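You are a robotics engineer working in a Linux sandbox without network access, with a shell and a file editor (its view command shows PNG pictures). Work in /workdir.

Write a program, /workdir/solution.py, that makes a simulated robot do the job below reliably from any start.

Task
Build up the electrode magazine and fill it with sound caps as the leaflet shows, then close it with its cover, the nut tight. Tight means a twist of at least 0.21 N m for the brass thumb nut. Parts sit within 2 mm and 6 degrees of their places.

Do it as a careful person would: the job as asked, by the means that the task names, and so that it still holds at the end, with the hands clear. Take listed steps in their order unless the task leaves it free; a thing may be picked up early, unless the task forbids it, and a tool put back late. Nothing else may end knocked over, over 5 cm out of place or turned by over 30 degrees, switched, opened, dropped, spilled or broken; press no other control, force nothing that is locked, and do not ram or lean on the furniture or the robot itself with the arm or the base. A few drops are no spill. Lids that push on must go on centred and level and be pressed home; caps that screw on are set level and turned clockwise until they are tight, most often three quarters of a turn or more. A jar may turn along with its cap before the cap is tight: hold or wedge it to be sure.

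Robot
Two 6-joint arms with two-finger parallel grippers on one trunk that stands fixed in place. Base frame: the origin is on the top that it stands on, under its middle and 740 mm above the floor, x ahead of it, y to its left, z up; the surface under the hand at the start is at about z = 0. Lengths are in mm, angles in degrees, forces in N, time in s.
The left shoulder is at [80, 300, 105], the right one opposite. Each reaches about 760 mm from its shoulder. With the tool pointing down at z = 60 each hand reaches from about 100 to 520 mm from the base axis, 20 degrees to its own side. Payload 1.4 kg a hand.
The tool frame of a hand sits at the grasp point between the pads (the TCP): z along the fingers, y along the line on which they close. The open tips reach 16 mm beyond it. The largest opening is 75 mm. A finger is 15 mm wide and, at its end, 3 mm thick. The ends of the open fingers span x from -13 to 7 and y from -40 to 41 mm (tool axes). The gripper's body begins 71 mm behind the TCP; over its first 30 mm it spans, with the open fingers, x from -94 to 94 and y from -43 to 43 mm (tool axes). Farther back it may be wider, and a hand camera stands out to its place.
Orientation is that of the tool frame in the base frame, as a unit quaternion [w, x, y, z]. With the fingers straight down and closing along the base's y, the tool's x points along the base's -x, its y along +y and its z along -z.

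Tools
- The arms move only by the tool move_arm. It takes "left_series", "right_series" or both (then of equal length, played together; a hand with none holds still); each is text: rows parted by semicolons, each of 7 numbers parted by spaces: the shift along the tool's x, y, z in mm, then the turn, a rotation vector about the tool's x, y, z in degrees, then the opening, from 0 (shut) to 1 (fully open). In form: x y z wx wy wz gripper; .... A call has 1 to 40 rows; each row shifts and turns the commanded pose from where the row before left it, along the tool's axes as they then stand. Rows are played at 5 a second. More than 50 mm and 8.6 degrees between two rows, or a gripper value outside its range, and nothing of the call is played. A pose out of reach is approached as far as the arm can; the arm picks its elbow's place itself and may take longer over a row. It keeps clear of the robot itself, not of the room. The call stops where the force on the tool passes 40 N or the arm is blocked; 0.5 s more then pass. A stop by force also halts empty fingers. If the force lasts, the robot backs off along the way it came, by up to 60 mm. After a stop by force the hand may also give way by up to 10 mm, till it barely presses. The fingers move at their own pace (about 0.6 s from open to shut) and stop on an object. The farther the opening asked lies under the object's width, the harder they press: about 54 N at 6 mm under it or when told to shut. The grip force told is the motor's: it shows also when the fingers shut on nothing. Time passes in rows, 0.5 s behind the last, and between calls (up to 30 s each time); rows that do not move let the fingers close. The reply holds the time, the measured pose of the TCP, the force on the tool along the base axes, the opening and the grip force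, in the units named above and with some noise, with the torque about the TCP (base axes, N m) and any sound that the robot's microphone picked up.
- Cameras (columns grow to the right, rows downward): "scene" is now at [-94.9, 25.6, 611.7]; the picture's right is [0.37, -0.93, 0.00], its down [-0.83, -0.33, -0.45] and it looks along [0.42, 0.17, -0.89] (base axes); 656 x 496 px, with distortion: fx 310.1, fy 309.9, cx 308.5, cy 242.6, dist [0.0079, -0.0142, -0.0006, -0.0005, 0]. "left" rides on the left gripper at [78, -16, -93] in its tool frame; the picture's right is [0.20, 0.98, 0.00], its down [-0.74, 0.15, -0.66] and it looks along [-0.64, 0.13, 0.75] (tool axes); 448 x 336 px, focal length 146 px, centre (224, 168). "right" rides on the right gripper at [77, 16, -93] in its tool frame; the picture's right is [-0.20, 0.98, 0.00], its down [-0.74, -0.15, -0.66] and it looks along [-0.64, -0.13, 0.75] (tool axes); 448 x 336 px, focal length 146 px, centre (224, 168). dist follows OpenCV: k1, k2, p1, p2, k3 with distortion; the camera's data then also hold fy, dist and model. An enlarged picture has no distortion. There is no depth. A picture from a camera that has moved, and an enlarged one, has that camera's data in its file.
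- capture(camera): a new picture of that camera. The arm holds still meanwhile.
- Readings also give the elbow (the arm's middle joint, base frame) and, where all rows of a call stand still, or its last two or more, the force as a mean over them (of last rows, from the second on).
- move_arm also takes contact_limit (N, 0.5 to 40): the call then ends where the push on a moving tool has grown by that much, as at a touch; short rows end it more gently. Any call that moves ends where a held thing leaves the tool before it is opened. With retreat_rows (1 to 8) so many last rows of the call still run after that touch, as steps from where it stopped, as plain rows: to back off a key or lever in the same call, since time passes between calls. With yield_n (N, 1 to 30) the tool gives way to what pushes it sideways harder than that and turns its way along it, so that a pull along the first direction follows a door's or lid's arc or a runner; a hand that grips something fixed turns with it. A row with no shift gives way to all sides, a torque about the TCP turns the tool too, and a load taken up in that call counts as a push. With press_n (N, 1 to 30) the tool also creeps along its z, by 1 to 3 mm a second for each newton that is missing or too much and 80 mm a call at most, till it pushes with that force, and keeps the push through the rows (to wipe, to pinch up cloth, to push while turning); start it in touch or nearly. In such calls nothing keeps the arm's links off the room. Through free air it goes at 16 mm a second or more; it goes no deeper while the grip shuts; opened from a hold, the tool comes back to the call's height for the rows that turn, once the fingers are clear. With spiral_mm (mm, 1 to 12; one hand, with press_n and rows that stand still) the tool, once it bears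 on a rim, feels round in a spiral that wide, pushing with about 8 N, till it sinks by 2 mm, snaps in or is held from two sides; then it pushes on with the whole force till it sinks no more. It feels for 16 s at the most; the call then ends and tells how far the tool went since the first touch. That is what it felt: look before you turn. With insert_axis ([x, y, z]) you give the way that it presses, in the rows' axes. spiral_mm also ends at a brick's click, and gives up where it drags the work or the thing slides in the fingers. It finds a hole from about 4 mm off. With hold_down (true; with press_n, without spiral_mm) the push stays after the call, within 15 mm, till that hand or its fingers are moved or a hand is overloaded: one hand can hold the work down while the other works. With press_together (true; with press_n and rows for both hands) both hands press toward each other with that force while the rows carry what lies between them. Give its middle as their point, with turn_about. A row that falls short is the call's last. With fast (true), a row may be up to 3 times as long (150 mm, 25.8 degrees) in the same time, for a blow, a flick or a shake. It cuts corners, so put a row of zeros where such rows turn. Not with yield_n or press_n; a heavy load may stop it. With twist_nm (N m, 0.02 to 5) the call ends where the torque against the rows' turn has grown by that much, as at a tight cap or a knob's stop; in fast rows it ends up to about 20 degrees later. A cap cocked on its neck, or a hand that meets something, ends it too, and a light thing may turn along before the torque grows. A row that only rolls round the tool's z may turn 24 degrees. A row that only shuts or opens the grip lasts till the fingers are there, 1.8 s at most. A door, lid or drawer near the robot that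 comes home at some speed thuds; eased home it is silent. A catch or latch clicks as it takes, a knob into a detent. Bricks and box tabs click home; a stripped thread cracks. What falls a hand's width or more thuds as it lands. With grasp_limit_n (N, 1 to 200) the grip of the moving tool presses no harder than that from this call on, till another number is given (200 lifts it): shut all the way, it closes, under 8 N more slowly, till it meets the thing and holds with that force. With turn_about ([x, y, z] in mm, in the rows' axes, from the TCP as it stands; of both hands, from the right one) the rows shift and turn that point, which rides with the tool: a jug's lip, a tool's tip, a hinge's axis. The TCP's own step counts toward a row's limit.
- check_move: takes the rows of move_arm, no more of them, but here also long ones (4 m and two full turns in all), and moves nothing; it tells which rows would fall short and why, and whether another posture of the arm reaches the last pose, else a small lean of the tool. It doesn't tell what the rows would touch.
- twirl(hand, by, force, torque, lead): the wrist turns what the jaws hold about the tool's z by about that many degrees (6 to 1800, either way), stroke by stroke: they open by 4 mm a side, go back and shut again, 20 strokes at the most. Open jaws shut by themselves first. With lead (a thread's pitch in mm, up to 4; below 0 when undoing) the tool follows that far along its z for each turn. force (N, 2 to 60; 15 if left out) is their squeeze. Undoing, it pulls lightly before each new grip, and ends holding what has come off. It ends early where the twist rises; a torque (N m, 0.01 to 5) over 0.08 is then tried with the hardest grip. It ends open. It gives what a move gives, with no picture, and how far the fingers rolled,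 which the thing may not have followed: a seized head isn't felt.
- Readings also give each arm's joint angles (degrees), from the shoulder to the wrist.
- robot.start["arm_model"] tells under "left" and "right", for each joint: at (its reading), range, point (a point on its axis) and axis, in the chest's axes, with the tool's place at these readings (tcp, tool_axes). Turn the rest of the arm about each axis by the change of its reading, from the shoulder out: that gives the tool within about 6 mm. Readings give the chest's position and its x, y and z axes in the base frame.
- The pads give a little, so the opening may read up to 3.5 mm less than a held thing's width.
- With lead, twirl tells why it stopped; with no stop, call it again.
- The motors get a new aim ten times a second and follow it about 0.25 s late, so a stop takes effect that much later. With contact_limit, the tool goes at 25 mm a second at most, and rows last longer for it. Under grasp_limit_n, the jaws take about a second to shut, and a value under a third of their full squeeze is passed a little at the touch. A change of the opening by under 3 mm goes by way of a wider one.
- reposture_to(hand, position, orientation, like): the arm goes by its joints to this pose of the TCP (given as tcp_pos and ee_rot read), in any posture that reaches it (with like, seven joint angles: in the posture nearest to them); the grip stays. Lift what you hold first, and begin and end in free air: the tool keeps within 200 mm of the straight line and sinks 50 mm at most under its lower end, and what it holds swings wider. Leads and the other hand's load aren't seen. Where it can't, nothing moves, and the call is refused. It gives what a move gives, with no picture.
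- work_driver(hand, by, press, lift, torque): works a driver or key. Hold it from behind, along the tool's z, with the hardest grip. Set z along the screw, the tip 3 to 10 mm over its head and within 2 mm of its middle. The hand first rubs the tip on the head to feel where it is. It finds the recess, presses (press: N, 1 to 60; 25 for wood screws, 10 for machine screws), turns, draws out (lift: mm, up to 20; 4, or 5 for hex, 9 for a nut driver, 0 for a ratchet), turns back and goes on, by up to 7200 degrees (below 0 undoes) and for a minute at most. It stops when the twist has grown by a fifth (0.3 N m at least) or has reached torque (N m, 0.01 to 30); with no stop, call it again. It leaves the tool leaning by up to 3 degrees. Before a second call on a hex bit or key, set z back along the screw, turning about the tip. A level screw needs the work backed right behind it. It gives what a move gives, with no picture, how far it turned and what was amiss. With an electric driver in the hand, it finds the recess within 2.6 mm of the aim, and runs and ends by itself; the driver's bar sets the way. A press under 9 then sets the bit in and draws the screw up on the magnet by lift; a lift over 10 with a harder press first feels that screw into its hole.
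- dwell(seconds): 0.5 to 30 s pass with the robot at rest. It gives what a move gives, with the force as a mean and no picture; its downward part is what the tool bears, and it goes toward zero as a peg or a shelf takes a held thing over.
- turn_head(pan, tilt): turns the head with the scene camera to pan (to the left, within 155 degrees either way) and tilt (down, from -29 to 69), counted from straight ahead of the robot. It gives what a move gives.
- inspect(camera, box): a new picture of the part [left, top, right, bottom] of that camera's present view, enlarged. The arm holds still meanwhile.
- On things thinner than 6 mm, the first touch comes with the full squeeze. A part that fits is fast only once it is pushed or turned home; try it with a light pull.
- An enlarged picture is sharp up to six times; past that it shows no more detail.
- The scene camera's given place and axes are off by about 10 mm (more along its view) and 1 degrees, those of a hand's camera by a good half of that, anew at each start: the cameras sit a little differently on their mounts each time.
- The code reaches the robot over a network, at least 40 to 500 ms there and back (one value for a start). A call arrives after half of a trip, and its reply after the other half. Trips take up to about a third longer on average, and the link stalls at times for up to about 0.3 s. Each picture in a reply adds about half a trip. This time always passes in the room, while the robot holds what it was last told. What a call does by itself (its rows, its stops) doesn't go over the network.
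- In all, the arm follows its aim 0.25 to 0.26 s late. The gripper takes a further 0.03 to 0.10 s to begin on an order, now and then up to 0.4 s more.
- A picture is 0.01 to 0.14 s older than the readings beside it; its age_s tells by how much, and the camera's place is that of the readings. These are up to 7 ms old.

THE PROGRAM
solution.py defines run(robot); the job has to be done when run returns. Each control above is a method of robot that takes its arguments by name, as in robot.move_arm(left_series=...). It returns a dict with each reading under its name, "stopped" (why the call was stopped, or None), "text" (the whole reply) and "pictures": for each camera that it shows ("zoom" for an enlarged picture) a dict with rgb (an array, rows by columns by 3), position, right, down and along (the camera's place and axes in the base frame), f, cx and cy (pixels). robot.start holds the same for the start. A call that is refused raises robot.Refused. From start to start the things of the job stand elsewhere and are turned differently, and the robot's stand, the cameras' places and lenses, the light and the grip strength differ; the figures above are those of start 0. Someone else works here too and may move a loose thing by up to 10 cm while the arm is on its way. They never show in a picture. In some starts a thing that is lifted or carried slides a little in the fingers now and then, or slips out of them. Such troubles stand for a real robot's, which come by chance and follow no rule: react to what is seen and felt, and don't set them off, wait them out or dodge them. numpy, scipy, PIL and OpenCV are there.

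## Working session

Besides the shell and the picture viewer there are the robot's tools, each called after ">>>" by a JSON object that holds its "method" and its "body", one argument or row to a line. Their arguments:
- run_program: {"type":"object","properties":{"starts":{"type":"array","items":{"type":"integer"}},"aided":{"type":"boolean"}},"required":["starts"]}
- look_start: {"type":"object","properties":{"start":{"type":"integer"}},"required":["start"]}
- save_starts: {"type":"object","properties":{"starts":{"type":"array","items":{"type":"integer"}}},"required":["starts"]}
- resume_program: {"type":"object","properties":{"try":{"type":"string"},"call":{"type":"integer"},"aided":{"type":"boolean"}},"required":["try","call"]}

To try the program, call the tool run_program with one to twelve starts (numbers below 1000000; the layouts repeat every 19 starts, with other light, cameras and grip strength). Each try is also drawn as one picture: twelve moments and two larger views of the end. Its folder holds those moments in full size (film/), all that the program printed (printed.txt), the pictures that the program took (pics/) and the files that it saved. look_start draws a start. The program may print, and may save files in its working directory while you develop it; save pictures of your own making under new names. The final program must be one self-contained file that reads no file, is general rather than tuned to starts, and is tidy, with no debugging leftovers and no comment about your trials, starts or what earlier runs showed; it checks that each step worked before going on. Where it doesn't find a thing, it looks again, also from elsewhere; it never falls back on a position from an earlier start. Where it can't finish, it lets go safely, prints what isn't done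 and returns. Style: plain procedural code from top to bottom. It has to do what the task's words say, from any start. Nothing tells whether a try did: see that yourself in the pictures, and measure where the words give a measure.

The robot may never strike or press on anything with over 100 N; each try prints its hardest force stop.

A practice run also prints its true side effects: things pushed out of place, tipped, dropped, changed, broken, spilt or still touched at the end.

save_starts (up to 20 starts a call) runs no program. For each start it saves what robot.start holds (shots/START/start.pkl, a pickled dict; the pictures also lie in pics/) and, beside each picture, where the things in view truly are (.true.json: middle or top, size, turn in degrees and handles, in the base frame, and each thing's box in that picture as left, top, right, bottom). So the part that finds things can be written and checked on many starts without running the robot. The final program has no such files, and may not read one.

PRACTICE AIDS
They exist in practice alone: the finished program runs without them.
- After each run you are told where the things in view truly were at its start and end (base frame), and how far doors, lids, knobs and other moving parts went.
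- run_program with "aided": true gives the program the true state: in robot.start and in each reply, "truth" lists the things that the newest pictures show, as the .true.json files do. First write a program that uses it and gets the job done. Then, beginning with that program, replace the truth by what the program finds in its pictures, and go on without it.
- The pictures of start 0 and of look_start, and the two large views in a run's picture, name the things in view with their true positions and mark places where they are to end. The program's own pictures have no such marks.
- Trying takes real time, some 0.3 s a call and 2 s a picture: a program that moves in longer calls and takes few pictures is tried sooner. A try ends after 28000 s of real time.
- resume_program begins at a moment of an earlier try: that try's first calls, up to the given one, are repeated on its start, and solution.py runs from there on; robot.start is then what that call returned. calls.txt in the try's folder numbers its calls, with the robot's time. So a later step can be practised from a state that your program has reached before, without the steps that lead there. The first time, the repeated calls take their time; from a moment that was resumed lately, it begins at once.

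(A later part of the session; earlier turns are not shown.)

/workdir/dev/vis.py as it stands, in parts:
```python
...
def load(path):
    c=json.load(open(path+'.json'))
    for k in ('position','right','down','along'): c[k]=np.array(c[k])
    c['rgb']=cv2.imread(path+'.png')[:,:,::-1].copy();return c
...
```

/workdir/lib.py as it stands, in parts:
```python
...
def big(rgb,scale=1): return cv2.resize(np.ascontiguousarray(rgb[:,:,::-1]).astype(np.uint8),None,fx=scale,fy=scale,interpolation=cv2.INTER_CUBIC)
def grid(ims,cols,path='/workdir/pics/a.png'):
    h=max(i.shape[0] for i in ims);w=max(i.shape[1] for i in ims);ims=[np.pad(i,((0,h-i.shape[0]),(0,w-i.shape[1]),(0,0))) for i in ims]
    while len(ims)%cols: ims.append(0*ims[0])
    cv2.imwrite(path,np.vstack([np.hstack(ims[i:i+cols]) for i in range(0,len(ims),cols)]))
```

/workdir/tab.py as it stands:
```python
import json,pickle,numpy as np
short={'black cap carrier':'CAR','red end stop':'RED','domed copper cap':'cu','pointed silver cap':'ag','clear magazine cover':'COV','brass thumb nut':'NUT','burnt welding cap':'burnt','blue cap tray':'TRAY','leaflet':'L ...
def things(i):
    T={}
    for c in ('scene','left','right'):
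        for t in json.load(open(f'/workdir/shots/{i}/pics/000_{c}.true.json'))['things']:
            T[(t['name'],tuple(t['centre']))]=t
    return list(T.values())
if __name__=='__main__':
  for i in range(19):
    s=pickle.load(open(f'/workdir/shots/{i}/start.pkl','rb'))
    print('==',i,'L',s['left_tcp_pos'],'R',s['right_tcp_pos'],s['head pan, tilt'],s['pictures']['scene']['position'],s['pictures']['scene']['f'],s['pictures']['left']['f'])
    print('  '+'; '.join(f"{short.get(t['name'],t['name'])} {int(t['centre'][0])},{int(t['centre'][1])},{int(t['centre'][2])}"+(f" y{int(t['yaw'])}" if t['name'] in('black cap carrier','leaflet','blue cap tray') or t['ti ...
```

```bash
cd /workdir; cat src/p5_motion.py; cat lib.py; cat build.sh; cat dev/exp7.py; python3 tab.py | head -80
```

```text
# ---------------------------------------------------------------------------------------------
# Moving the soft arms. Friction makes each joint stop short of its command, so the commands
# lead the wanted angles by an amount that is learnt for each joint and direction.
# ---------------------------------------------------------------------------------------------

FULL_OPENING = 75.0
JOINT_LEVERS = np.array([400, 400, 350, 240, 170, 90])


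def note_joints(arm, q):
    arm.play = np.clip(arm.play + (q - arm.q) / BACKLASH, -1, 1)
    arm.q = q


def note(job, reply):
    """Keep the readings of a reply."""
    for hand, arm in job.arms.items():
        note_joints(arm, read_joints(reply, hand))
        arm.opening = reply[hand + "_opening"]
    return reply


def friction_lead(hand, arm, q, way):
    """How far the commands must lead the joints that move this way; 0 rests a joint."""
    torque = gravity_torques(hand, q)[1]
    band = np.array([0.33, 0.5 + 0.085 * abs(torque), 1.0, 1.3, 1.15, 0.7])
    usual = DEG * (way * band + [0, -0.025 * torque, -0.2, -0.05, 0, 0])
    return usual + ((1 + way) * arm.extra_lead[0] + (1 - way) * arm.extra_lead[1]) / 2


def resync(job, hand):
    """Put the robot's commanded pose back on the arm, after a call that moved it by itself."""
    arm = job.arms[hand]
    pose = forward(hand, arm.q)
    x, y, z, w = Rotation.from_matrix(pose[:3, :3]).as_quat().tolist()
    command = arm.q.copy()
    note(job, job.robot.reposture_to(hand=hand, position=pose[:3, 3].tolist(), orientation=[w, x, y, z]))
    arm.command, arm.lost = command, False


def rows_along(hand, commands, grip, stride):
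    """Rows of move_arm that lead through these joint commands, at most stride mm each."""
    dense = np.vstack([np.linspace(a, b, 12, endpoint=False) for a, b in zip(commands, commands[1:])] + [commands[-1]])
    poses = forward(hand, dense)
    steps = step_between(poses[:-1], poses[1:])
    sizes = np.maximum(length(steps[:, :3]) / stride, length(steps[:, 3:]) / (8 * DEG))
    travel = np.append(0, np.cumsum(sizes + 1e-9))
    marks = np.linspace(0, travel[-1], int(np.ceil(travel[-1])) + 1)
    poses = forward(hand, np.column_stack([np.interp(marks, travel, joint) for joint in dense.T]))
    return [" ".join(f"{value:.4f}" for value in (*step / POSE_UNITS, grip))
            for step in step_between(poses[:-1], poses[1:])]


def follow(job, hand, path, opening=None, stride=45.0, rest=1, learn=False):
    """Move through a list of joint readings. Returns False if the robot stopped the move."""
    arm = job.arms[hand]
    if arm.lost:
        resync(job, hand)
    if opening is not None:
        arm.grip = float(np.clip(opening / FULL_OPENING, 0, 1))
    commands, reached, way, travel = [arm.command], arm.q, np.zeros(6), 0.0
    for q in path:
        distances = np.abs(q - reached) * JOINT_LEVERS
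        q = np.where(distances > 0.35, q, reached)
        way = np.where(q == reached, way, np.sign(q - reached))
        lead = friction_lead(hand, arm, q, way)
        commands += [np.clip(reached + lead, *JOINT_RANGE), np.clip(q + lead, *JOINT_RANGE)]
        reached, travel = q, travel + distances.max()
    rows = rows_along(hand, commands[:2], arm.grip, 45.0) + rows_along(hand, commands[1:], arm.grip, stride) if path else []
    rows += [f"0 0 0 0 0 0 {arm.grip:.4f}"] * rest
    for first in range(0, len(rows), 40):
        if note(job, job.robot.move_arm(**{hand + "_series": ";".join(rows[first:first + 40])}))["stopped"]:
            arm.lost = True
            return False
    forget(job, (hand, "wobble"), 0.95 * np.exp(-travel / 200))
    arm.command = commands[-1]
    arm.lost = np.abs(arm.command - arm.q).max() > 8 * DEG
    if len(path) > 1:
        arm.play = np.where(way == 0, arm.play, way)
    if learn:
        short = np.clip(reached - arm.q, -0.6 * DEG, 0.6 * DEG)
        arm.extra_lead = np.clip(arm.extra_lead + 0.4 * short * [way > 0, way < 0], -0.9 * DEG, 0.9 * DEG)
    return True


def straight_path(job, hand, goal):
    """Joint readings along a straight line to a true tool pose, or None if it leaves the reach."""
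    start = tool_pose(job, hand)
    step = step_between(start, goal)
    shares = np.linspace(0, 1, int(length(step[:3]) / 20) + 2)[1:]
    path = [exact_joints(job, hand, start @ nudge(share * step)) for share in shares]
    return path if joint_room(np.array(path)).min() > 0 else None


def slide(job, hand, goal, opening=None, stride=15.0, rest=2, learn=True):
    path = straight_path(job, hand, goal)
    return path is not None and follow(job, hand, path, opening, stride, rest, learn)


def small_turns(job, hand, point, target):
    """Turns of the shoulder and two wrist joints that bring a point of the tool to a target."""
    arm = job.arms[hand]
    torques, q, play = gravity_torques(hand, arm.q), arm.q.copy(), arm.play.copy()
    play[1] = 1
    for _ in range(3):
        trials = q + 1e-4 * np.vstack([np.zeros(6), np.eye(6)[[1, 3, 4]]])
        spots = place(true_tool(hand, job.errors, trials, torques, play), [point])[:, 0]
        slopes = (spots[1:] - spots[0]).T / 1e-4
        q[[1, 3, 4]] += np.linalg.solve(slopes.T @ slopes + 15 ** 2 * np.eye(3), slopes.T @ (target - spots[0]))
    return q - arm.q, length(slopes[:2].T)


def aim(job, hand, point, target, tolerance=0.45, tries=5):
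    """Turn the wrist until lowering the shoulder alone would carry a point of the tool to a target.

    The wrist stops far more evenly than the heavy joints do, if it always comes from the same side.
    """
    arm = job.arms[hand]
    for attempt in range(tries + 1):
        turns, levers = small_turns(job, hand, point, target)
        misses = np.abs(turns[[3, 4]]) * levers[1:]
        if length(misses) < tolerance or attempt == tries:
            return length(misses)
        moving = np.zeros(6)
        moving[[3, 4]] = misses > 0.6 * tolerance
        goal = arm.q + moving * (turns + BACKLASH * (1 - arm.play))
        back = goal - 0.9 * DEG * moving
        if np.any(back < arm.q - 0.3 * DEG):
            follow(job, hand, [np.where(back < arm.q - 0.3 * DEG, np.minimum(back, arm.q - 0.8 * DEG), arm.q)], rest=0)
        if not follow(job, hand, [np.where(moving > 0, goal, arm.q)], rest=3, learn=True):
            return np.inf


def lower(job, hand, point, height, stride=5.0):
    """Bring a point of the tool to a height by the shoulder alone; returns how far above it stays."""
    arm = job.arms[hand]
    spot = place(tool_pose(job, hand), [point])[0]
    reach = length((spot - SHOULDER[hand])[:2]) - LINKS[1, 0]
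    turn_by = (spot[2] - height) / reach
    turn_by += BACKLASH[1] * (np.sign(turn_by) - arm.play[1])
    follow(job, hand, [arm.q + turn_by * np.eye(6)[1]], stride=stride, rest=1)
    return place(tool_pose(job, hand), [point])[0, 2] - height


def new_arm(start, hand):
    q = read_joints(start, hand)
    bias = start["pictures"][hand]["position"] - (forward(hand, q) @ MOUNT[hand])[:3, 3]
    return SimpleNamespace(q=q, command=q, lost=True, play=np.zeros(6), extra_lead=np.zeros((2, 6)), grip=1.0,
                           opening=start[hand + "_opening"], camera_bias=bias, known=False)


def new_job(robot):
    pictures = robot.start["pictures"]
    lenses = {camera: SimpleNamespace(focal=picture["f"], centre=np.array([picture["cx"], picture["cy"]]),
                                      size=np.array(picture["rgb"].shape[1::-1], float))
              for camera, picture in pictures.items()}
    sigmas = np.concatenate(list(ERRORS.values()))
    return SimpleNamespace(robot=robot, lenses=lenses, arms={hand: new_arm(robot.start, hand) for hand in SIDE},
                           errors=np.zeros(len(sigmas)), doubt=np.diag(sigmas ** 2), fixed={},
                           head=make_view(pictures["scene"], "scene").told)
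import glob,pickle,json,time,sys
for f in sorted(glob.glob('/workdir/src/p*.py')): exec(compile(open(f).read(),f,'exec'))
np.set_printoptions(precision=2,suppress=True,linewidth=200)
def loadpic(path):
    c=json.load(open(path+'.json'))
    for k in ('position','right','down','along'): c[k]=np.array(c[k])
    c['rgb']=cv2.imread(path+'.png')[:,:,::-1].copy();return c
def dots(im,uv,col=(0,255,0),scale=1,r=12):
    for u,v in uv:
        if abs(u)<5000 and abs(v)<5000: cv2.circle(im,(int((u+.5)*scale*16-8),int((v+.5)*scale*16-8)),r,col,-1,cv2.LINE_AA,4)
def big(rgb,scale=1): return cv2.resize(np.ascontiguousarray(rgb[:,:,::-1]).astype(np.uint8),None,fx=scale,fy=scale,interpolation=cv2.INTER_CUBIC)
def grid(ims,cols,path='/workdir/pics/a.png'):
    h=max(i.shape[0] for i in ims);w=max(i.shape[1] for i in ims);ims=[np.pad(i,((0,h-i.shape[0]),(0,w-i.shape[1]),(0,0))) for i in ims]
    while len(ims)%cols: ims.append(0*ims[0])
    cv2.imwrite(path,np.vstack([np.hstack(ims[i:i+cols]) for i in range(0,len(ims),cols)]))
#!/bin/bash
cd /workdir; cat src/p*.py "$@" > solution.py; python3 -m py_compile solution.py; date
import pickle
def run(robot):
    job=new_job(robot);log=[];h='right';arm=job.arms[h]
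    G=shift(380,-280,90)@tool_turn(10*DEG,15*DEG)
    follow(job,h,[rough_joints(job,h,G)],rest=3);q0=arm.q.copy();c0=q0+friction_lead(h,arm,q0,np.zeros(6))
    def cmd(cs,tag,rest):
        rows=[]
        for c in cs:
            rows+=[" ".join(f"{v:.4f}" for v in (*step_between(forward(h,arm.command),forward(h,c))/POSE_UNITS,1))];arm.command=c
        r=note(job,robot.move_arm(right_series=";".join(rows+["0 0 0 0 0 0 1"]*rest)));log.append((tag,np.degrees(arm.command-c0),np.degrees(arm.q-q0),r['time_s']))
    e=np.eye(6)*DEG
    mode=robot.start['head pan, tilt'][0]<0
    cmd([c0],'mid',1)
    if mode:
        for k in range(8): cmd([c0-2.3*e[3]],'back',1);cmd([c0+1.8*e[3]],'fast',3)
        for k in range(8): cmd([c0-2.3*e[3]],'back',1);cmd([c0+a*e[3] for a in (0,.9,1.4,1.65,1.8)],'slow',2)
    else:
        for k in range(8): cmd([c0-2.3*e[3]]*2+[c0+3.0*e[3]]*2+[c0],'pulse',0)
        for k in range(3):
            for s in (1,-1):
                for j in range(4): cmd([c0+(arm.q-q0)*[0,0,0,1,0,0]+s*2.6*e[3],c0+(arm.q-q0)*[0,0,0,1,0,0]],'kick',0)
    pickle.dump(log,open('log.pkl','wb'))
== 0 L [396.2, 291.8, 116.6] R [390.3, -219.1, 122.8] [21.5, 63.0] [-94.9  25.6 611.7] 310.1 146.3
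  CAR 268,371,13 y29; NUT 579,62,9; burnt 245,-37,14; COV 456,516,8; cu 287,-188,11; cu 107,170,11; cu 408,-144,11; cu 429,-94,11; cu 173,-89,15; cu 166,108,11; LEAF 601,-249,133 y-149; ag 177,-177,16; ag 417,-4,12; ag 363,258,12; ag 494,117,12; RED 271,10,11
== 1 L [400.0, 291.9, 112.7] R [400.8, -292.5, 122.0] [-7.7, 54.8] [-79.8 -10.9 622.5] 288.4 146.3
  CAR 241,49,13 y-177; TRAY 275,-425,5 y-90; NUT 150,-258,9; burnt 299,-353,14; burnt 251,-449,14; COV 317,264,8; cu 117,-147,11; cu 474,-221,11; cu 344,-595,11; cu 436,-306,11; cu 425,-208,11; cu 413,-258,11; ag 207,-603,12; ag 299,-588,12; ag 184,-303,8 y-168 TILT90; RED 394,-143,11
== 2 L [399.3, 291.9, 115.7] R [187.7, -628.7, 116.1] [-16.9, 55.6] [-83.5 -23.2 621.4] 348.1 146.3
  CAR 179,-5,13 y3; TRAY 325,-475,5 y-90; NUT 393,-93,9; burnt 301,-499,14; COV 269,183,8; cu 470,-399,11; cu 472,-356,11; cu 391,-492,15; cu 510,-457,11; cu 281,-647,11; cu 334,-460,15; ag 198,-126,12; ag 385,-629,12; ag 460,-573,12; ag 449,-206,12; RED 161,-404,11
== 3 L [398.5, 292.8, 114.7] R [187.5, -629.2, 116.0] [-11.0, 61.1] [-88.6 -13.9 614.1] 309.0 146.3
  CAR 228,52,13 y-48; TRAY 279,-441,5 y-89; NUT 474,-241,9; burnt 255,-465,14; COV 339,268,8; cu 64,-123,11; cu 412,-266,11; cu 211,-400,15; cu 426,-327,11; cu 223,-586,11; cu 165,-303,11; ag 305,-526,16; ag 191,-442,16; ag 418,-188,12; ag 463,-513,12; RED 118,-160,11
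== 4 L [400.6, 292.3, 117.2] R [184.0, -525.3, 122.9] [-8.8, 58.8] [-85.1 -11.6 617. ] 356.2 146.3
  CAR 154,-177,13 y-53; NUT 547,-29,9; COV 271,182,8; cu 768,-151,11; cu 512,-109,11; cu 546,-301,15; cu 235,-273,11; cu 277,-210,11; cu 325,-322,11; LEAF 654,219,133 y-45; ag 652,-79,12; ag 680,-453,12; ag 527,-483,12; ag 280,-264,12; RED 543,-406,15; vacuum flask 375,530,127
== 5 L [399.4, 292.8, 114.7] R [187.2, -628.9, 116.5] [-15.4, 65.7] [-96.4 -17.5 608.5] 289.1 146.3
  CAR 168,-23,13 y-68; TRAY 305,-479,5 y-82; NUT 471,9,9; burnt 284,-507,14; burnt 319,-405,14; COV 292,218,8; cu 183,-209,11; cu 326,-550,15; cu 483,-376,11; cu 256,-470,15; cu 504,-133,11; ag 248,-398,16; ag 445,-434,12; ag 184,-658,12; ag 429,-319,12; RED 488,-274,11
== 6 L [400.2, 292.2, 114.7] R [400.3, -292.0, 122.4] [0.4, 60.3] [-8.410e+01  5.000e-01  6.113e+02] 344.5 146.3
  CAR 154,-169,13 y-7; TRAY 566,-318,5 y-45; NUT 564,-66,9; burnt 532,-250,14; COV 142,145,8; cu 614,-107,11; cu 315,-336,11; cu 425,-421,11; cu 650,-161,11; cu 511,-383,15; cu 473,-40,11; ag 484,-88,12; ag 384,-304,12; ag 538,-323,16; ag 668,-346,16; RED 684,-238,11
== 7 L [399.9, 292.9, 114.9] R [398.5, -292.8, 122.5] [2.7, 56.9] [-81.8   3.7 619.6] 329.0 146.3
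  CAR 113,148,13 y-132; TRAY 566,-318,5 y-45; NUT 520,-5,9; burnt 532,-250,14; COV 360,109,8; cu 266,-342,11; cu 498,-92,11; cu 707,-422,11; cu 231,-148,11; cu 536,-382,15; cu 363,-300,11; ag 646,-167,12; ag 457,-266,12 y30 TILT66; ag 287,-65,12; ag 623,-349,16; RED 555,-108,11
== 8 L [400.2, 292.2, 106.4] R [400.6, -293.1, 122.7] [-20.7, 61.8] [-92.8 -25.4 613.3] 338.5 146.3
  CAR 195,8,13 y4; TRAY 337,-489,5 y-86; NUT 507,-107,9; burnt 356,-416,14; burnt 314,-515,14; COV 452,173,8; cu 474,-193,11; cu 499,-248,11; cu 155,-453,11; cu 210,-277,11; cu 363,-556,15; ag 396,-452,16; ag 159,-558,12; ag 314,-117,12; ag 458,-362,8 y-54 TILT90; RED 439,-196,11
== 9 L [399.4, 292.4, 117.3] R [308.4, -293.0, 124.7] [10.5, 54.9] [-80.5  14.7 622.4] 315.4 146.3
  CAR 536,278,13 y-123; TRAY 212,-35,5 y-135; NUT 418,21,9; COV 754,378,8; cu 183,195,11; cu 544,113,11; cu 464,-43,11; cu 392,-63,11; cu 219,237,11; cu 260,91,8 y-32 TILT90; hand brush 297,-524,39; ag 167,-98,16; ag 123,-141,12; ag 99,131,12; ag 339,-126,12; RED 136,178,11
== 10 L [398.4, 292.8, 114.7] R [400.9, -292.0, 122.4] [10.7, 55.0] [-80.6  15.1 622.3] 364.7 146.3
  CAR 357,370,13 y37; NUT 495,234,9; burnt 280,-2,14; COV 745,452,8; cu 72,-151,11; cu 438,43,11; cu 204,-129,15; cu 554,99,11; cu 401,-120,11; cu 484,71,11; hand brush 297,-524,39; ag 232,259,12; ag 296,277,12; ag 332,27,12; ag 192,42,16; RED 378,5,11
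== 11 L [399.3, 292.6, 111.3] R [400.1, -292.3, 127.0] [25.9, 54.8] [-87.2  35.4 622.5] 353.6 146.3
  CAR 414,357,13 y42; NUT 596,90,9; COV 629,413,8; cu 280,210,11; cu 445,8,11; cu 414,-68,11; cu 104,50,11; cu 259,261,11; cu 519,9,11; hand brush 297,-524,39; LEAF 652,-80,133 y-128; ag 127,170,12; ag 250,111,12; ag 187,69,16; ag 380,-103,12; RED 455,-54,11
== 12 L [400.2, 291.6, 115.5] R [398.5, -293.3, 122.8] [9.4, 59.6] [-86.2  12.1 616. ] 340.0 146.3
  CAR 604,200,13 y-20; NUT 264,255,9; burnt 302,-2,14; COV 711,391,8; cu 467,69,8 y-138 TILT90; cu 311,-212,11; cu 178,250,11; cu 235,215,11; cu 182,156,11; cu 238,-164,15; hand brush 297,-524,39; ag -19,-78,12; ag 252,-53,16; ag 511,-25,12; ag 407,-73,12; RED 497,72,11
== 13 L [398.5, 292.9, 114.6] R [399.1, -292.9, 122.1] [-9.5, 60.7] [-87.9 -12.1 614.5] 336.2 146.3
  CAR 139,-34,13 y-175; TRAY 319,-495,5 y-90; NUT 436,27,9; burnt 344,-423,14; burnt 295,-519,14; COV 232,203,8; cu 492,-364,11; cu 468,-228,11; cu 296,-677,11; cu 293,-423,15; cu 435,-349,11; cu 484,-278,11; LEAF 648,-143,133 y-96; ag 326,-585,16; ag 229,-523,16; ag 483,-325,12
== 14 L [399.2, 292.1, 117.3] R [307.2, -293.5, 124.9] [5.1, 59.3] [-85.1   6.6 616.4] 357.3 146.3
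  CAR 377,326,13 y53; TRAY 177,-71,5 y-135; NUT 365,-45,9; burnt 245,-37,14; COV 672,332,8; cu 172,-169,15; cu 309,-207,11; cu 285,-258,11; cu 267,-195,11; cu 12,-146,11; cu 153,-13,15; ag 142,104,12; ag 461,178,12; ag 239,27,12; ag 502,94,12; RED 315,-133,11
== 15 L [399.6, 291.2, 115.5] R [400.3, -291.4, 122.6] [8.9, 52.8] [-77.6  12.9 625.4] 313.6 146.3
  CAR 380,367,13 y94; NUT 471,229,9; burnt 245,-37,14; COV 717,379,8; cu 218,-115,15; cu 209,178,11; cu 368,-53,11; cu 433,-92,11; cu 414,-6,11; cu 292,-17,11; hand brush 262,-559,39; ag 262,254,12; ag 336,-98,8 y-143 TILT90; ag 293,-153,12; ag 243,-218,12; RED 147,-144,15
== 16 L [307.5, 292.2, 127.2] R [399.6, -292.4, 122.5] [-5.3, 60.6] [-87.   -6.8 614.7] 313.9 146.3
  CAR 146,-147,13 y136; TRAY 566,-318,5 y-45; NUT 407,7,9; burnt 532,-250,14; burnt 566,-352,14; COV 238,126,8; cu 567,-82,11; cu 486,-351,15; cu 547,-44,11; cu 478,-514,11; cu 525,-96,11; ag 295,-347,12; ag 419,-281,12; ag 719,-181,12; ag 673,-207,12; RED 413,-369,11
== 17 L [399.2, 292.8, 117.0] R [307.4, -292.8, 124.6] [8.4, 55.2] [-80.4  11.7 622. ] 364.4 146.3
  CAR 520,212,13 y-40; TRAY 177,-71,5 y-135; NUT 452,9,9; burnt 245,-37,14; COV 688,326,8; cu 131,229,11; cu 199,156,11; cu 410,-36,11; cu 311,-26,8 y145 TILT90; cu 382,-81,11; cu 136,-25,15; ag 214,-67,16; ag 178,120,12; ag 224,-129,16; ag 247,-235,12; RED 304,-187,11
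== 18 L [398.4, 292.3, 113.5] R [387.9, -217.3, 128.4] [16.3, 55.2] [-82.8  22.7 621.9] 337.4 146.3
  CAR 415,375,13 y-13; NUT 476,30,9; burnt 280,-2,14; COV 621,233,8; cu 277,83,11; cu 327,-32,15; cu 120,1,15; cu 444,-1,11; cu 169,-93,15; cu 460,-78,11; LEAF 587,-227,133 y-153; ag 92,58,12; ag 343,14,12; ag 383,-99,12; ag 316,-130,12; RED 178,18,15
```

View /workdir/start0/pics/000_scene.png

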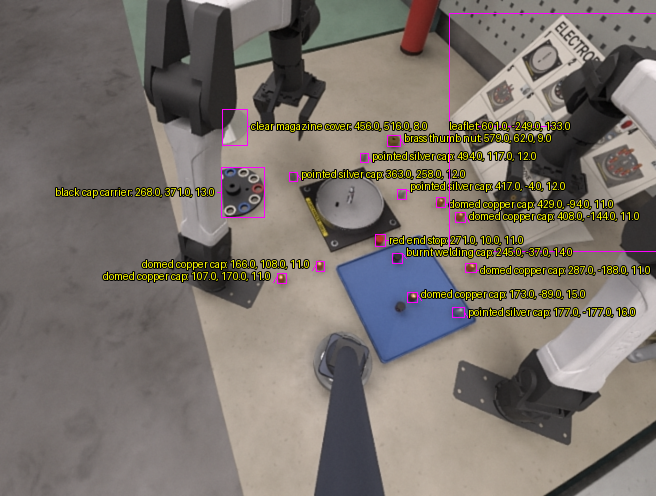

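```bash
cd /workdir; cat tab.py; cat sheet.py; ls shots/1 shots/1/pics; cat shots/1/pics/000_scene.true.json | head -50; ls runs/008_start1 runs/008_start1/pics | head -80; cat dev/exp4.py | head -60
```

```text
import json,pickle,numpy as np
short={'black cap carrier':'CAR','red end stop':'RED','domed copper cap':'cu','pointed silver cap':'ag','clear magazine cover':'COV','brass thumb nut':'NUT','burnt welding cap':'burnt','blue cap tray':'TRAY','leaflet':'LEAF'}
def things(i):
    T={}
    for c in ('scene','left','right'):
        for t in json.load(open(f'/workdir/shots/{i}/pics/000_{c}.true.json'))['things']:
            T[(t['name'],tuple(t['centre']))]=t
    return list(T.values())
if __name__=='__main__':
  for i in range(19):
    s=pickle.load(open(f'/workdir/shots/{i}/start.pkl','rb'))
    print('==',i,'L',s['left_tcp_pos'],'R',s['right_tcp_pos'],s['head pan, tilt'],s['pictures']['scene']['position'],s['pictures']['scene']['f'],s['pictures']['left']['f'])
    print('  '+'; '.join(f"{short.get(t['name'],t['name'])} {int(t['centre'][0])},{int(t['centre'][1])},{int(t['centre'][2])}"+(f" y{int(t['yaw'])}" if t['name'] in('black cap carrier','leaflet','blue cap tray') or t['tilt'] else '')+(f" TILT{t['tilt']}" if t['tilt'] else '') for t in sorted(things(i),key=lambda t:t['name'])))
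import sys,numpy as np
from PIL import Image,ImageDraw
def sheet(files,out,cols=2,scale=1.0):
    ims=[Image.open(f).convert('RGB') for f in files]
    w=int(max(i.width for i in ims)*scale);h=int(max(i.height for i in ims)*scale)
    rows=(len(ims)+cols-1)//cols
    S=Image.new('RGB',(w*cols,h*rows))
    for k,(i,f) in enumerate(zip(ims,files)):
        i=i.resize((int(i.width*scale),int(i.height*scale)),Image.LANCZOS)
        ImageDraw.Draw(i).text((3,3),'/'.join(f.split('/')[-3:]).replace('pics/',''),fill=(255,255,0))
        S.paste(i,((k%cols)*w,(k//cols)*h))
    S.save(out)
if __name__=='__main__':
    sheet(sys.argv[4:],sys.argv[1],int(sys.argv[2]),float(sys.argv[3]))
shots/1:
pics
start.pkl

shots/1/pics:
000_left.json
000_left.png
000_left.true.json
000_right.json
000_right.png
000_right.true.json
000_scene.json
000_scene.png
000_scene.true.json
{"time_s": 0.0, "things": [{"name": "black cap carrier", "centre": [241.0, 49.0, 13.0], "size": [143.0, 143.0, 25.0], "yaw": -177.0, "tilt": 0, "foot_top_z": [0.0, 25.0], "box": [226, 255, 287, 310]}, {"name": "red end stop", "centre": [394.0, -143.0, 11.0], "size": [19.0, 19.0, 22.0], "yaw": -99.0, "tilt": 0, "foot_top_z": [0.0, 22.0], "box": [320, 216, 327, 225]}, {"name": "domed copper cap", "centre": [117.0, -147.0, 11.0], "size": [16.0, 16.0, 22.0], "yaw": 77.0, "tilt": 0, "foot_top_z": [0.0, 22.0], "box": [345, 312, 352, 322]}, {"name": "domed copper cap", "centre": [474.0, -221.0, 11.0], "size": [16.0, 16.0, 22.0], "yaw": -20.0, "tilt": 0, "foot_top_z": [0.0, 22.0], "box": [341, 192, 348, 201]}, {"name": "pointed silver cap", "centre": [207.0, -603.0, 12.0], "size": [16.0, 16.0, 23.0], "yaw": 123.0, "tilt": 0, "foot_top_z": [0.0, 23.0], "box": [509, 252, 520, 260]}, {"name": "domed copper cap", "centre": [344.0, -595.0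, 11.0], "size": [16.0, 16.0, 22.0], "yaw": -139.0, "tilt": 0, "foot_top_z": [0.0, 22.0], "box": [481, 211, 490, 219]}, {"name": "pointed silver cap", "centre": [299.0, -588.0, 12.0], "size": [16.0, 16.0, 23.0], "yaw": -36.0, "tilt": 0, "foot_top_z": [0.0, 23.0], "box": [486, 224, 495, 232]}, {"name": "domed copper cap", "centre": [436.0, -306.0, 11.0], "size": [16.0, 16.0, 22.0], "yaw": -40.0, "tilt": 0, "foot_top_z": [0.0, 22.0], "box": [373, 199, 380, 207]}, {"name": "domed copper cap", "centre": [425.0, -208.0, 11.0], "size": [16.0, 16.0, 22.0], "yaw": 25.0, "tilt": 0, "foot_top_z": [0.0, 22.0], "box": [341, 205, 347, 214]}, {"name": "pointed silver cap", "centre": [184.0, -303.0, 8.0], "size": [16.0, 16.0, 23.0], "yaw": -168.0, "tilt": 90, "foot_top_z": [-2.0, 17.0], "box": [401, 276, 411, 284]}, {"name": "domed copper cap", "centre": [413.0, -258.0, 11.0], "size": [16.0, 16.0, 22.0], "yaw": 64.0, "tilt": 0, "foot_top_z": [0.0, 22.0], "box": [359, 207, 366, 215]}, {"name": "clear magazine cover", "centre": [317.0, 264.0, 8.0], "size": [148.0, 148.0, 16.0], "yaw": 127.0, "tilt": 0, "foot_top_z": [0.0, 16.0], "box": [136, 242, 199, 294]}, {"name": "brass thumb nut", "centre": [150.0, -258.0, 9.0], "size": [32.0, 32.0, 18.0], "yaw": -6.0, "tilt": 0, "foot_top_z": [0.0, 18.0], "box": [385, 288, 400, 303]}, {"name": "burnt welding cap", "centre": [299.0, -353.0, 14.0], "size": [18.0, 18.0, 19.0], "yaw": -90.0, "tilt": 0, "foot_top_z": [4.0, 23.0], "box": [405, 233, 413, 243]}, {"name": "blue cap tray", "centre": [275.0, -425.0, 5.0], "size": [210.0, 210.0, 9.0], "yaw": -90.0, "tilt": 0, "foot_top_z": [0.0, 9.0], "box": [387, 212, 495, 285]}, {"name": "burnt welding cap", "centre": [251.0, -449.0, 14.0], "size": [18.0, 18.0, 19.0], "yaw": -90.0, "tilt": 0, "foot_top_z": [4.0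, 23.0]}]}runs/008_start1:
calls.txt
film
film.png
log.pkl
pics
printed.txt
solution.py

runs/008_start1/pics:
000_left.json
000_left.png
000_right.json
000_right.png
000_scene.json
000_scene.png
005_scene.json
005_scene.png
006_zoom.json
006_zoom.png
007_zoom.json
007_zoom.png
008_zoom.json
008_zoom.png
009_zoom.json
009_zoom.png
010_zoom.json
010_zoom.png
011_zoom.json
011_zoom.png
014_scene.json
014_scene.png
015_zoom.json
015_zoom.png
016_zoom.json
016_zoom.png
017_zoom.json
017_zoom.png
018_zoom.json
018_zoom.png
019_zoom.json
019_zoom.png
020_zoom.json
020_zoom.png
024_scene.json
024_scene.png
025_zoom.json
025_zoom.png
026_zoom.json
026_zoom.png
027_zoom.json
027_zoom.png
028_zoom.json
028_zoom.png
029_zoom.json
029_zoom.png
030_zoom.json
030_zoom.png
033_scene.json
033_scene.png
034_zoom.json
034_zoom.png
035_zoom.json
035_zoom.png
036_zoom.json
036_zoom.png
037_zoom.json
037_zoom.png
038_zoom.json
038_zoom.png
039_zoom.json
039_zoom.png
045_scene.json
045_scene.png
046_zoom.json
046_zoom.png
047_zoom.json
047_zoom.png
049_scene.json
049_scene.png
def run(robot):
    log=[];state={}
    def strip(r): return {k:v for k,v in r.items() if k not in('pictures','truth','text')}
    def go(h,q,g=1,hold=0,tag=''):
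        rr=jrows(h,state[h],q,g)+['0 0 0 0 0 0 %f'%g]*hold
        r=robot.move_arm(**{h+'_series':';'.join(rr)});state[h]=q
        log.append(dict(h=h,q=q.copy(),r=strip(r),tag=tag));return r
    h='right'
    p=np.array([330,-300,140.]);R=orient(0)
    robot.reposture_to(hand=h,position=list(p),orientation=quat(R));state[h]=ik(h,p,R)
    for p,R in (([340,-280,110],orient(10,10)),([620,-200,120],orient(10,45))):
        q=ik(h,np.array(p,float),R);go(h,q,hold=4,tag='arrive')
        for sgn,n in ((1,8),(-1,14),(1,14)):
            for k in range(n):
                q=q+sgn*np.radians([.12,.3,.3,.3,.3,.2]);go(h,q,hold=1,tag='step')
            for s in (.5,1,3):
                r=robot.dwell(seconds=s);log.append(dict(h=h,q=q.copy(),r=strip(r),tag='dwell'))
        for sgn in (-1,1,-1,1):
            q=q+sgn*np.radians([1.2,3.2,3.2,3.2,3.2,2.]);go(h,q,hold=0,tag='jump')
            for s in (.5,.5,2):
                r=robot.dwell(seconds=s);log.append(dict(h=h,q=q.copy(),r=strip(r),tag='dwell'))
    pickle.dump(log,open('log.pkl','wb'))
```

```bash
cd /workdir; cat > t13.py <<'E'
exec(open('/workdir/lib.py').read())
L=pickle.load(open('runs/007_start1/log.pkl','rb'))
print(len(L),L[20].keys())
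for i,l in enumerate(L): 
    if i>=19: print(i,{k:(v if isinstance(v,str) else type(v).__name__) for k,v in l.items()})
E
python3 t13.py; ls runs/007_start1/pics/*.png | wc -l; python3 - <<'E'
import pickle
L=pickle.load(open('/workdir/runs/008_start1/log.pkl','rb'))
for l in L: print({k:(v if isinstance(v,(str,int,float)) else type(v).__name__) for k,v in l.items()})
E
```

```text
36 dict_keys(['tag', 'cam', 'r', 'full', 'zoom'])
19 {'tag': 'finger', 'cam': 'right', 'r': 'dict', 'zoom': 'dict'}
20 {'tag': 'housing', 'cam': 'right', 'r': 'dict', 'full': 'dict', 'zoom': 'dict'}
21 {'tag': 'spindle', 'cam': 'right', 'r': 'dict', 'full': 'dict', 'zoom': 'dict'}
22 {'tag': 'housing', 'cam': 'right', 'r': 'dict', 'full': 'dict', 'zoom': 'dict'}
23 {'tag': 'spindle', 'cam': 'right', 'r': 'dict', 'full': 'dict', 'zoom': 'dict'}
24 {'tag': 'housing', 'cam': 'right', 'r': 'dict', 'full': 'dict', 'zoom': 'dict'}
25 {'tag': 'spindle', 'cam': 'right', 'r': 'dict', 'full': 'dict', 'zoom': 'dict'}
26 {'tag': 'housing', 'cam': 'right', 'r': 'dict', 'full': 'dict', 'zoom': 'dict'}
27 {'tag': 'spindle', 'cam': 'right', 'r': 'dict', 'full': 'dict', 'zoom': 'dict'}
28 {'tag': 'housing', 'cam': 'right', 'r': 'dict', 'full': 'dict', 'zoom': 'dict'}
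29 {'tag': 'spindle', 'cam': 'right', 'r': 'dict', 'full': 'dict', 'zoom': 'dict'}
30 {'tag': 'red', 'cam': 'right', 'r': 'dict', 'full': 'dict', 'zoom': 'dict'}
31 {'tag': 'cu', 'cam': 'right', 'r': 'dict', 'full': 'dict', 'zoom': 'dict'}
32 {'tag': 'ag', 'cam': 'right', 'r': 'dict', 'full': 'dict', 'zoom': 'dict'}
33 {'tag': 'nut', 'cam': 'right', 'r': 'dict', 'full': 'dict', 'zoom': 'dict'}
34 {'tag': 'side', 'cam': 'scene', 'r': 'dict', 'full': 'dict', 'zoom': 'dict'}
35 {'tag': 'side', 'cam': 'scene', 'r': 'dict', 'full': 'dict', 'zoom': 'dict'}
55
{'tag': 'az0', 'r': 'dict', 'truth': 'list', 'full': 'dict', 'tiles': 'list', 'pan': 25}
{'tag': 'az0', 'r': 'dict', 'truth': 'list', 'full': 'dict', 'tiles': 'list', 'pan': -25}
{'tag': 'az100', 'r': 'dict', 'truth': 'list', 'full': 'dict', 'tiles': 'list', 'pan': -25}
{'tag': 'az100', 'r': 'dict', 'truth': 'list', 'full': 'dict', 'tiles': 'list', 'pan': 25}
{'tag': 'side', 'r': 'dict', 'zoom': 'dict'}
{'tag': 'side', 'r': 'dict', 'zoom': 'dict'}
{'tag': 'side', 'r': 'dict', 'zoom': 'dict'}
{'tag': 'side', 'r': 'dict', 'zoom': 'dict'}
{'tag': 'side', 'r': 'dict', 'zoom': 'dict'}
{'tag': 'side', 'r': 'dict', 'zoom': 'dict'}
{'tag': 'side', 'r': 'dict', 'zoom': 'dict'}
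{'tag': 'side', 'r': 'dict', 'zoom': 'dict'}
```

View /workdir/runs/008_start1/film.png

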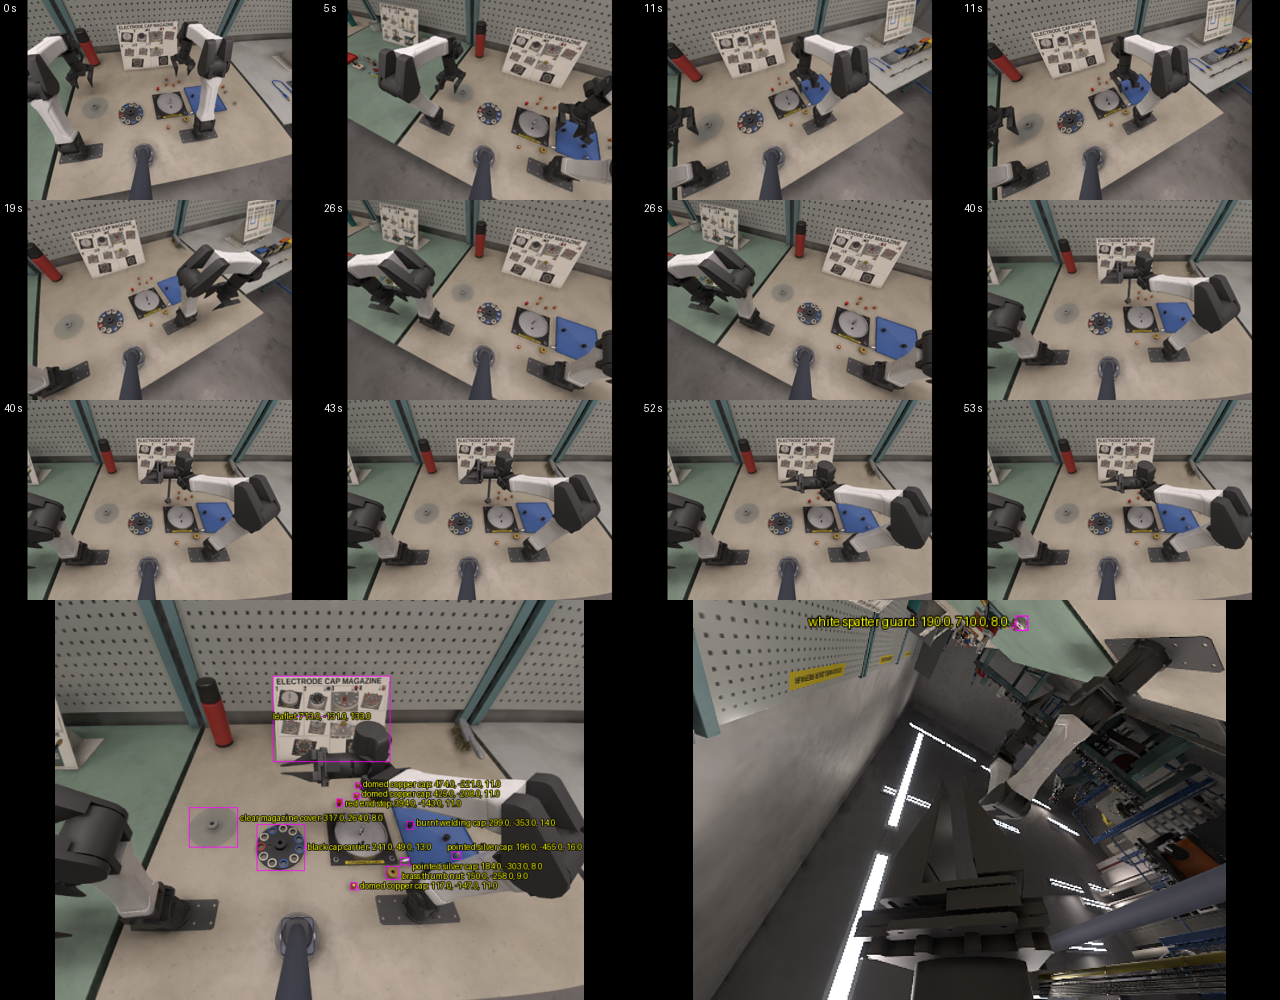

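```bash
cd /workdir; cat > t13.py <<'E'
exec(open('/workdir/lib.py').read())
L=pickle.load(open('runs/007_start1/log.pkl','rb'))
ims=[]
for i in (20,21,30,31,32,33):
    ims+=[big(L[i]['full']['rgb'],0.75),big(L[i]['zoom']['rgb'],0.75*448/L[i]['zoom']['rgb'].shape[1])]
    print(L[i]['zoom']['rgb'].shape,L[i]['zoom']['f'])
grid(ims,4)
L=pickle.load(open('runs/008_start1/log.pkl','rb'))
print(L[2]['tiles'][0]['rgb'].shape,L[2]['tiles'][0]['f'],len(L[2]['tiles']))
grid([big(t['rgb'],0.7) for t in L[2]['tiles']],3,'pics/b.png')
E
python3 t13.py
```

```text
(336, 448, 3) 270.2
(336, 448, 3) 682.9
(336, 448, 3) 745.0
(336, 448, 3) 793.0
(336, 448, 3) 673.5
(336, 448, 3) 682.9
(502, 656, 3) 845.7 6
```

View /workdir/pics/a.png

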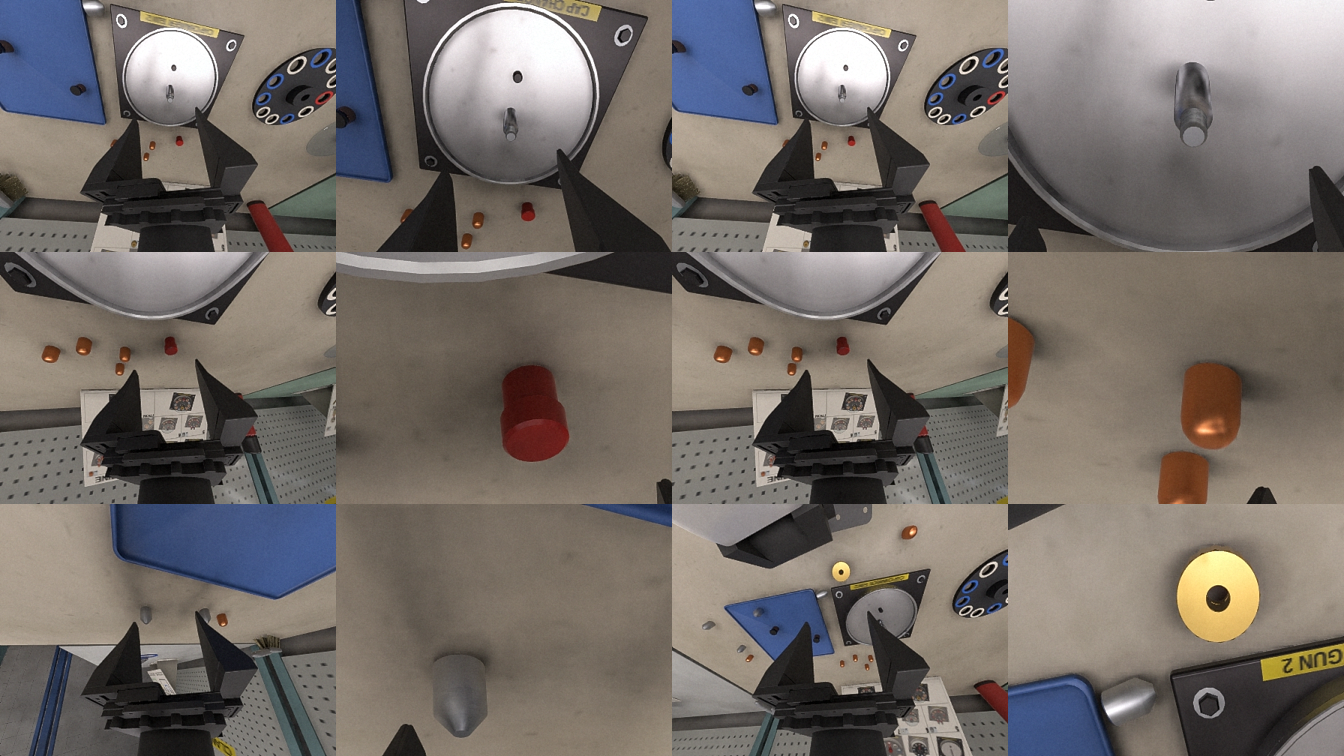

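View /workdir/pics/b.png

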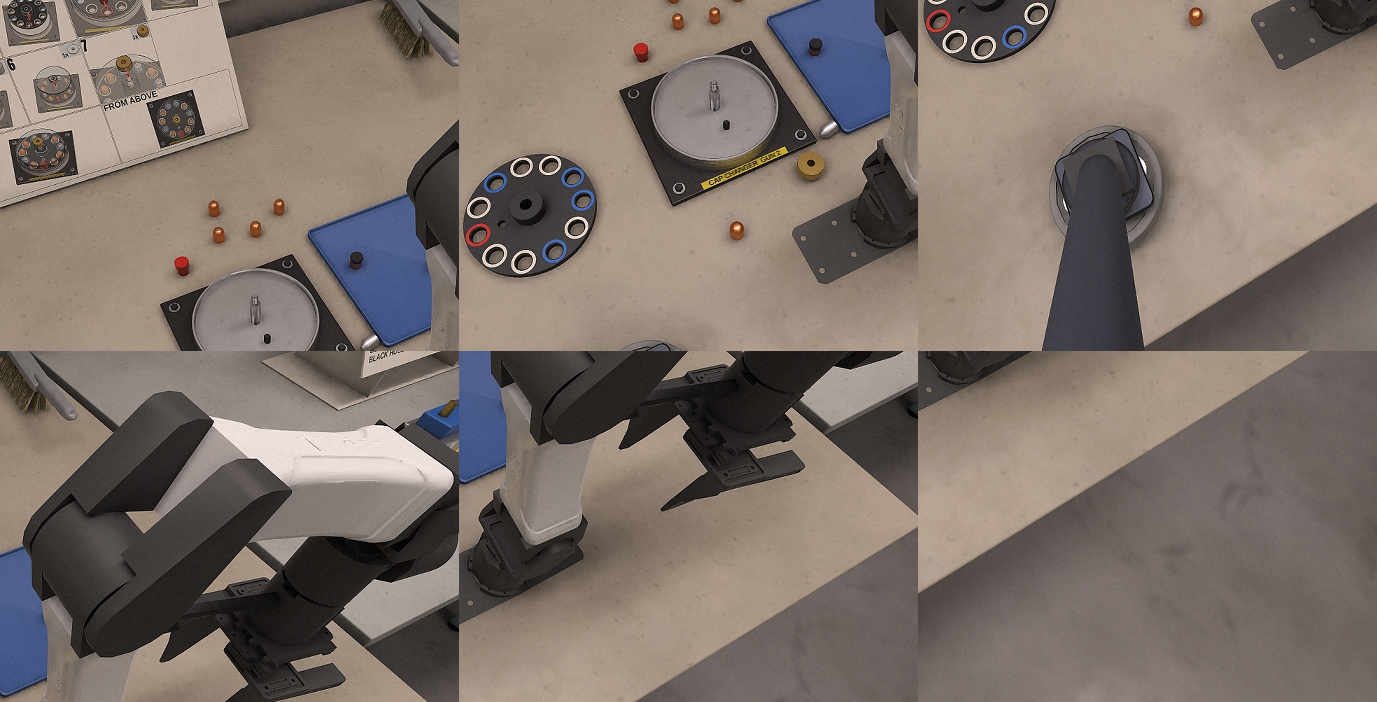

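```bash
cd /workdir; wc -l t*.py; cat t12.py; cat t9.py | head -50; python3 sheet.py pics/a.png 5 0.42 $(for i in 0 2 3 4 5 6 7 8 9 10 11 12 13 14 15 16 17 18; do echo shots/$i/pics/000_scene.png; done)
```

```text
   27 t1.py
   11 t10.py
   12 t11.py
   28 t12.py
   10 t13.py
   27 t2.py
   45 t3.py
   36 t4.py
   13 t5.py
   18 t6.py
   52 t7.py
   20 t8.py
   28 t9.py
   13 tab.py
  340 total
exec(open('/workdir/lib.py').read())
from scipy.optimize import least_squares
L=pickle.load(open('runs/007_start1/log.pkl','rb'))
MR={'left':[-34.35,-27.94,74.68],'right':[-29.5,-36.22,96.82]}
def mount(h): return nudge([77.4,-16*SIDE[h],-93.5,*DEG*np.array(MR[h])])
V=[(make_view(L[i]['zoom'],L[i]['cam']),L[i]['cam'],L[i]['r'][L[i]['cam']+'_opening']) for i in (0,2,4,6,10,12,14,16,1,5,11,15)]
names='t0 xc tc zc xd td xe xf zf xg yg yi'.split();g0=np.array([1.5,7,6.5,-5,7,26,-3,-9,-5,-30,2,3.])
def rows_(g,w,eye):
    G=SimpleNamespace(**dict(zip(names,g)));out=[]
    for s in (-1,1):
        P=lambda x,y,z:np.array([x,s*(w/2+y),z])
        out+=[segment(P(7,0,16),P(7,G.t0,16),3),segment(P(7,G.t0,15.5),P(G.xc,G.tc,G.zc),12),segment(P(G.xc,G.tc,G.zc),P(G.xd,G.td,-45),14)]
        if s*eye[1]<w/2-6: out+=[segment(P(7,0,16),P(G.xe,0,16),4),segment(P(G.xe,0,16),P(G.xf,0,G.zf),8),segment(P(G.xf,0,G.zf),P(G.xg,G.yg,-30),8)]
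        elif s*eye[1]>w/2+3: out+=[segment(P(7,0,15),P(G.xc,0,G.zc),10),segment(P(G.xc,0,G.zc),P(G.xd,G.yi,-45),10)]
    return np.vstack(out)
def poses(x): return {h:np.linalg.inv(nudge(x[k:k+6]*[1,1,1,DEG,DEG,DEG])@mount(h)) for h,k in (('left',0),('right',6))}
x=np.r_[0,1.5,0,0,0,0,1.5,3.5,-5,0,0,0,g0]
for reach in (14,10,7,5,3,2):
    M=[];P=poses(x)
    for v,h,w in V:
        r=rows_(x[12:],w,mount(h)[:3,3]);uv,n=projected(v,r,P[h]);o,s=nearest_edges(v,uv,n,r[:,6],reach);M.append((uv+o[:,None]*n,n,(s>15)&(uv.min(1)>5)&(uv[:,0]<442)&(uv[:,1]<330)))
    def f(x):
        P=poses(x);return np.concatenate([(((projected(v,rows_(x[12:],w,mount(h)[:3,3]),P[h])[0]-E)*n).sum(1))[m] for (v,h,w),(E,n,m) in zip(V,M)]+[x[:12]/np.tile([3,3,3,.3,.3,.3],2),(x[12:]-g0)/4])
    o=least_squares(f,x,loss='cauchy',f_scale=reach/4,max_nfev=10);x=o.x;print(np.median(np.abs(o.fun)))
print(x[:12],dict(zip(names,x[12:].round(2).tolist())))
P=poses(x);ims=[]
for v,h,w in V: im=big(v.image);dots(im,projected(v,rows_(x[12:],w,mount(h)[:3,3]),P[h])[0]);ims.append(im)
grid(ims,4)
exec(open('dev/kin.py').read());exec(open('dev/vis.py').read());exec(open('t4.py').read().split("if __name__")[0].split("\n",1)[1])
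L=pickle.load(open('runs/007_start1/log.pkl','rb'));g,Cs=pickle.load(open('housing.pkl','rb'))
D=[d for d in pickle.load(open('cal1.pkl','rb')) if d['h']=='right'];h='right'
for d in D: d['k']=0;d['C']=np.r_[d['C'],8]
for i,c in zip((20,22,24,26,28),Cs[1:6]):
    l=L[i];C=np.array([266.8,-190.7,15]);Z=rz(np.pi-g[2])
    D.append(dict(h=h,k=1,q=joints(l['r'],h),pose=pose(l['r'],h),given=(l['zoom']['position'],camR(l['zoom'])),true=(Z@(c['position']-[g[0],g[1],0])+[C[0],C[1],0],Z@camR(c)),e=np.zeros(6),C=C))
for d in D: d['q']=.5*(d['q']+ik(h,*d['pose']));d['t']=grav(h,d['q'])
for d in D[::3]+D[-5:]:
    p,R=d['pose'];Q=d['true'][1]@d['given'][1].T
    print(np.degrees(d['q']).round(),'given-nominal',(d['given'][0]-p-R@[77.3,16,-93.7]),'tcp err',d['true'][0]+Q@(p-d['given'][0])-p,np.degrees(Rot.from_matrix(Q).as_rotvec()))
mp=np.array([77.3,16,-93.7]);mR=Rot.from_rotvec(np.radians([-29.51,-36.23,96.8])).as_matrix()
for opts in ('os','osT','osTc','osTcR','osTcL','osTcRL'):
    def res(x,full=False):
        out=[]
        for d in D:
            q=d['q']+np.radians(x[:6]+('c' in opts)*x[18:24]*d['t']+x[24:30]*np.tanh(d['e']/.002))
            p,R,P,A,Rs=chain(h,q)
            if 'L' in opts: p=p+Rs[1][:,2]*x[36]+Rs[2][:,2]*x[37]+Rs[3][:,2]*x[38]
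            cp=p+R@(mp+x[6:9]);cR=R@Rot.from_rotvec(np.radians(x[9:12])).as_matrix()@mR
            B=Rot.from_rotvec(np.radians(x[33:36]*('R' in opts))).as_matrix();b=np.array([60,300*SIDE[h],0]);cp=B@(cp-b)+b+x[30:33]*('T' in opts);cR=B@cR
            C=d['C'];y=x[12+3*d['k']:];Z=rz(np.radians(y[2]));tp=Z@(d['true'][0]-C)+C+[y[0],y[1],0];tR=Z@d['true'][1]
            out.append(np.r_[cR@tR.T@(C-tp)+cp-C,3*np.degrees(Rot.from_matrix(cR@tR.T).as_rotvec())])
        out=np.array(out)
        if full: return out
        return np.r_[(out/np.array([.3+.5*d['k'] for d in D])[:,None]).ravel(),x[:6]/3,x[6:9]/4,x[9:12]/.6,x[12:15]/.3,x[15:18]/1,x[18:24]/.3,x[24:30]/.3,x[30:33]/20,x[33:36],x[36:39]/5]
    o=least_squares(res,np.zeros(39));r=res(o.x,True);x=o.x
    print(opts,'cost %.0f'%o.cost,'rms',np.sqrt((r[:26]**2).mean(0))/[1,1,1,3,3,3],np.sqrt((r[26:]**2).mean(0))/[1,1,1,3,3,3],'\n    off',x[:6],'mount',x[6:12],'H',x[15:18],'c',x[18:24],'s',x[24:30],'B',x[30:36],'L',x[36:])
```

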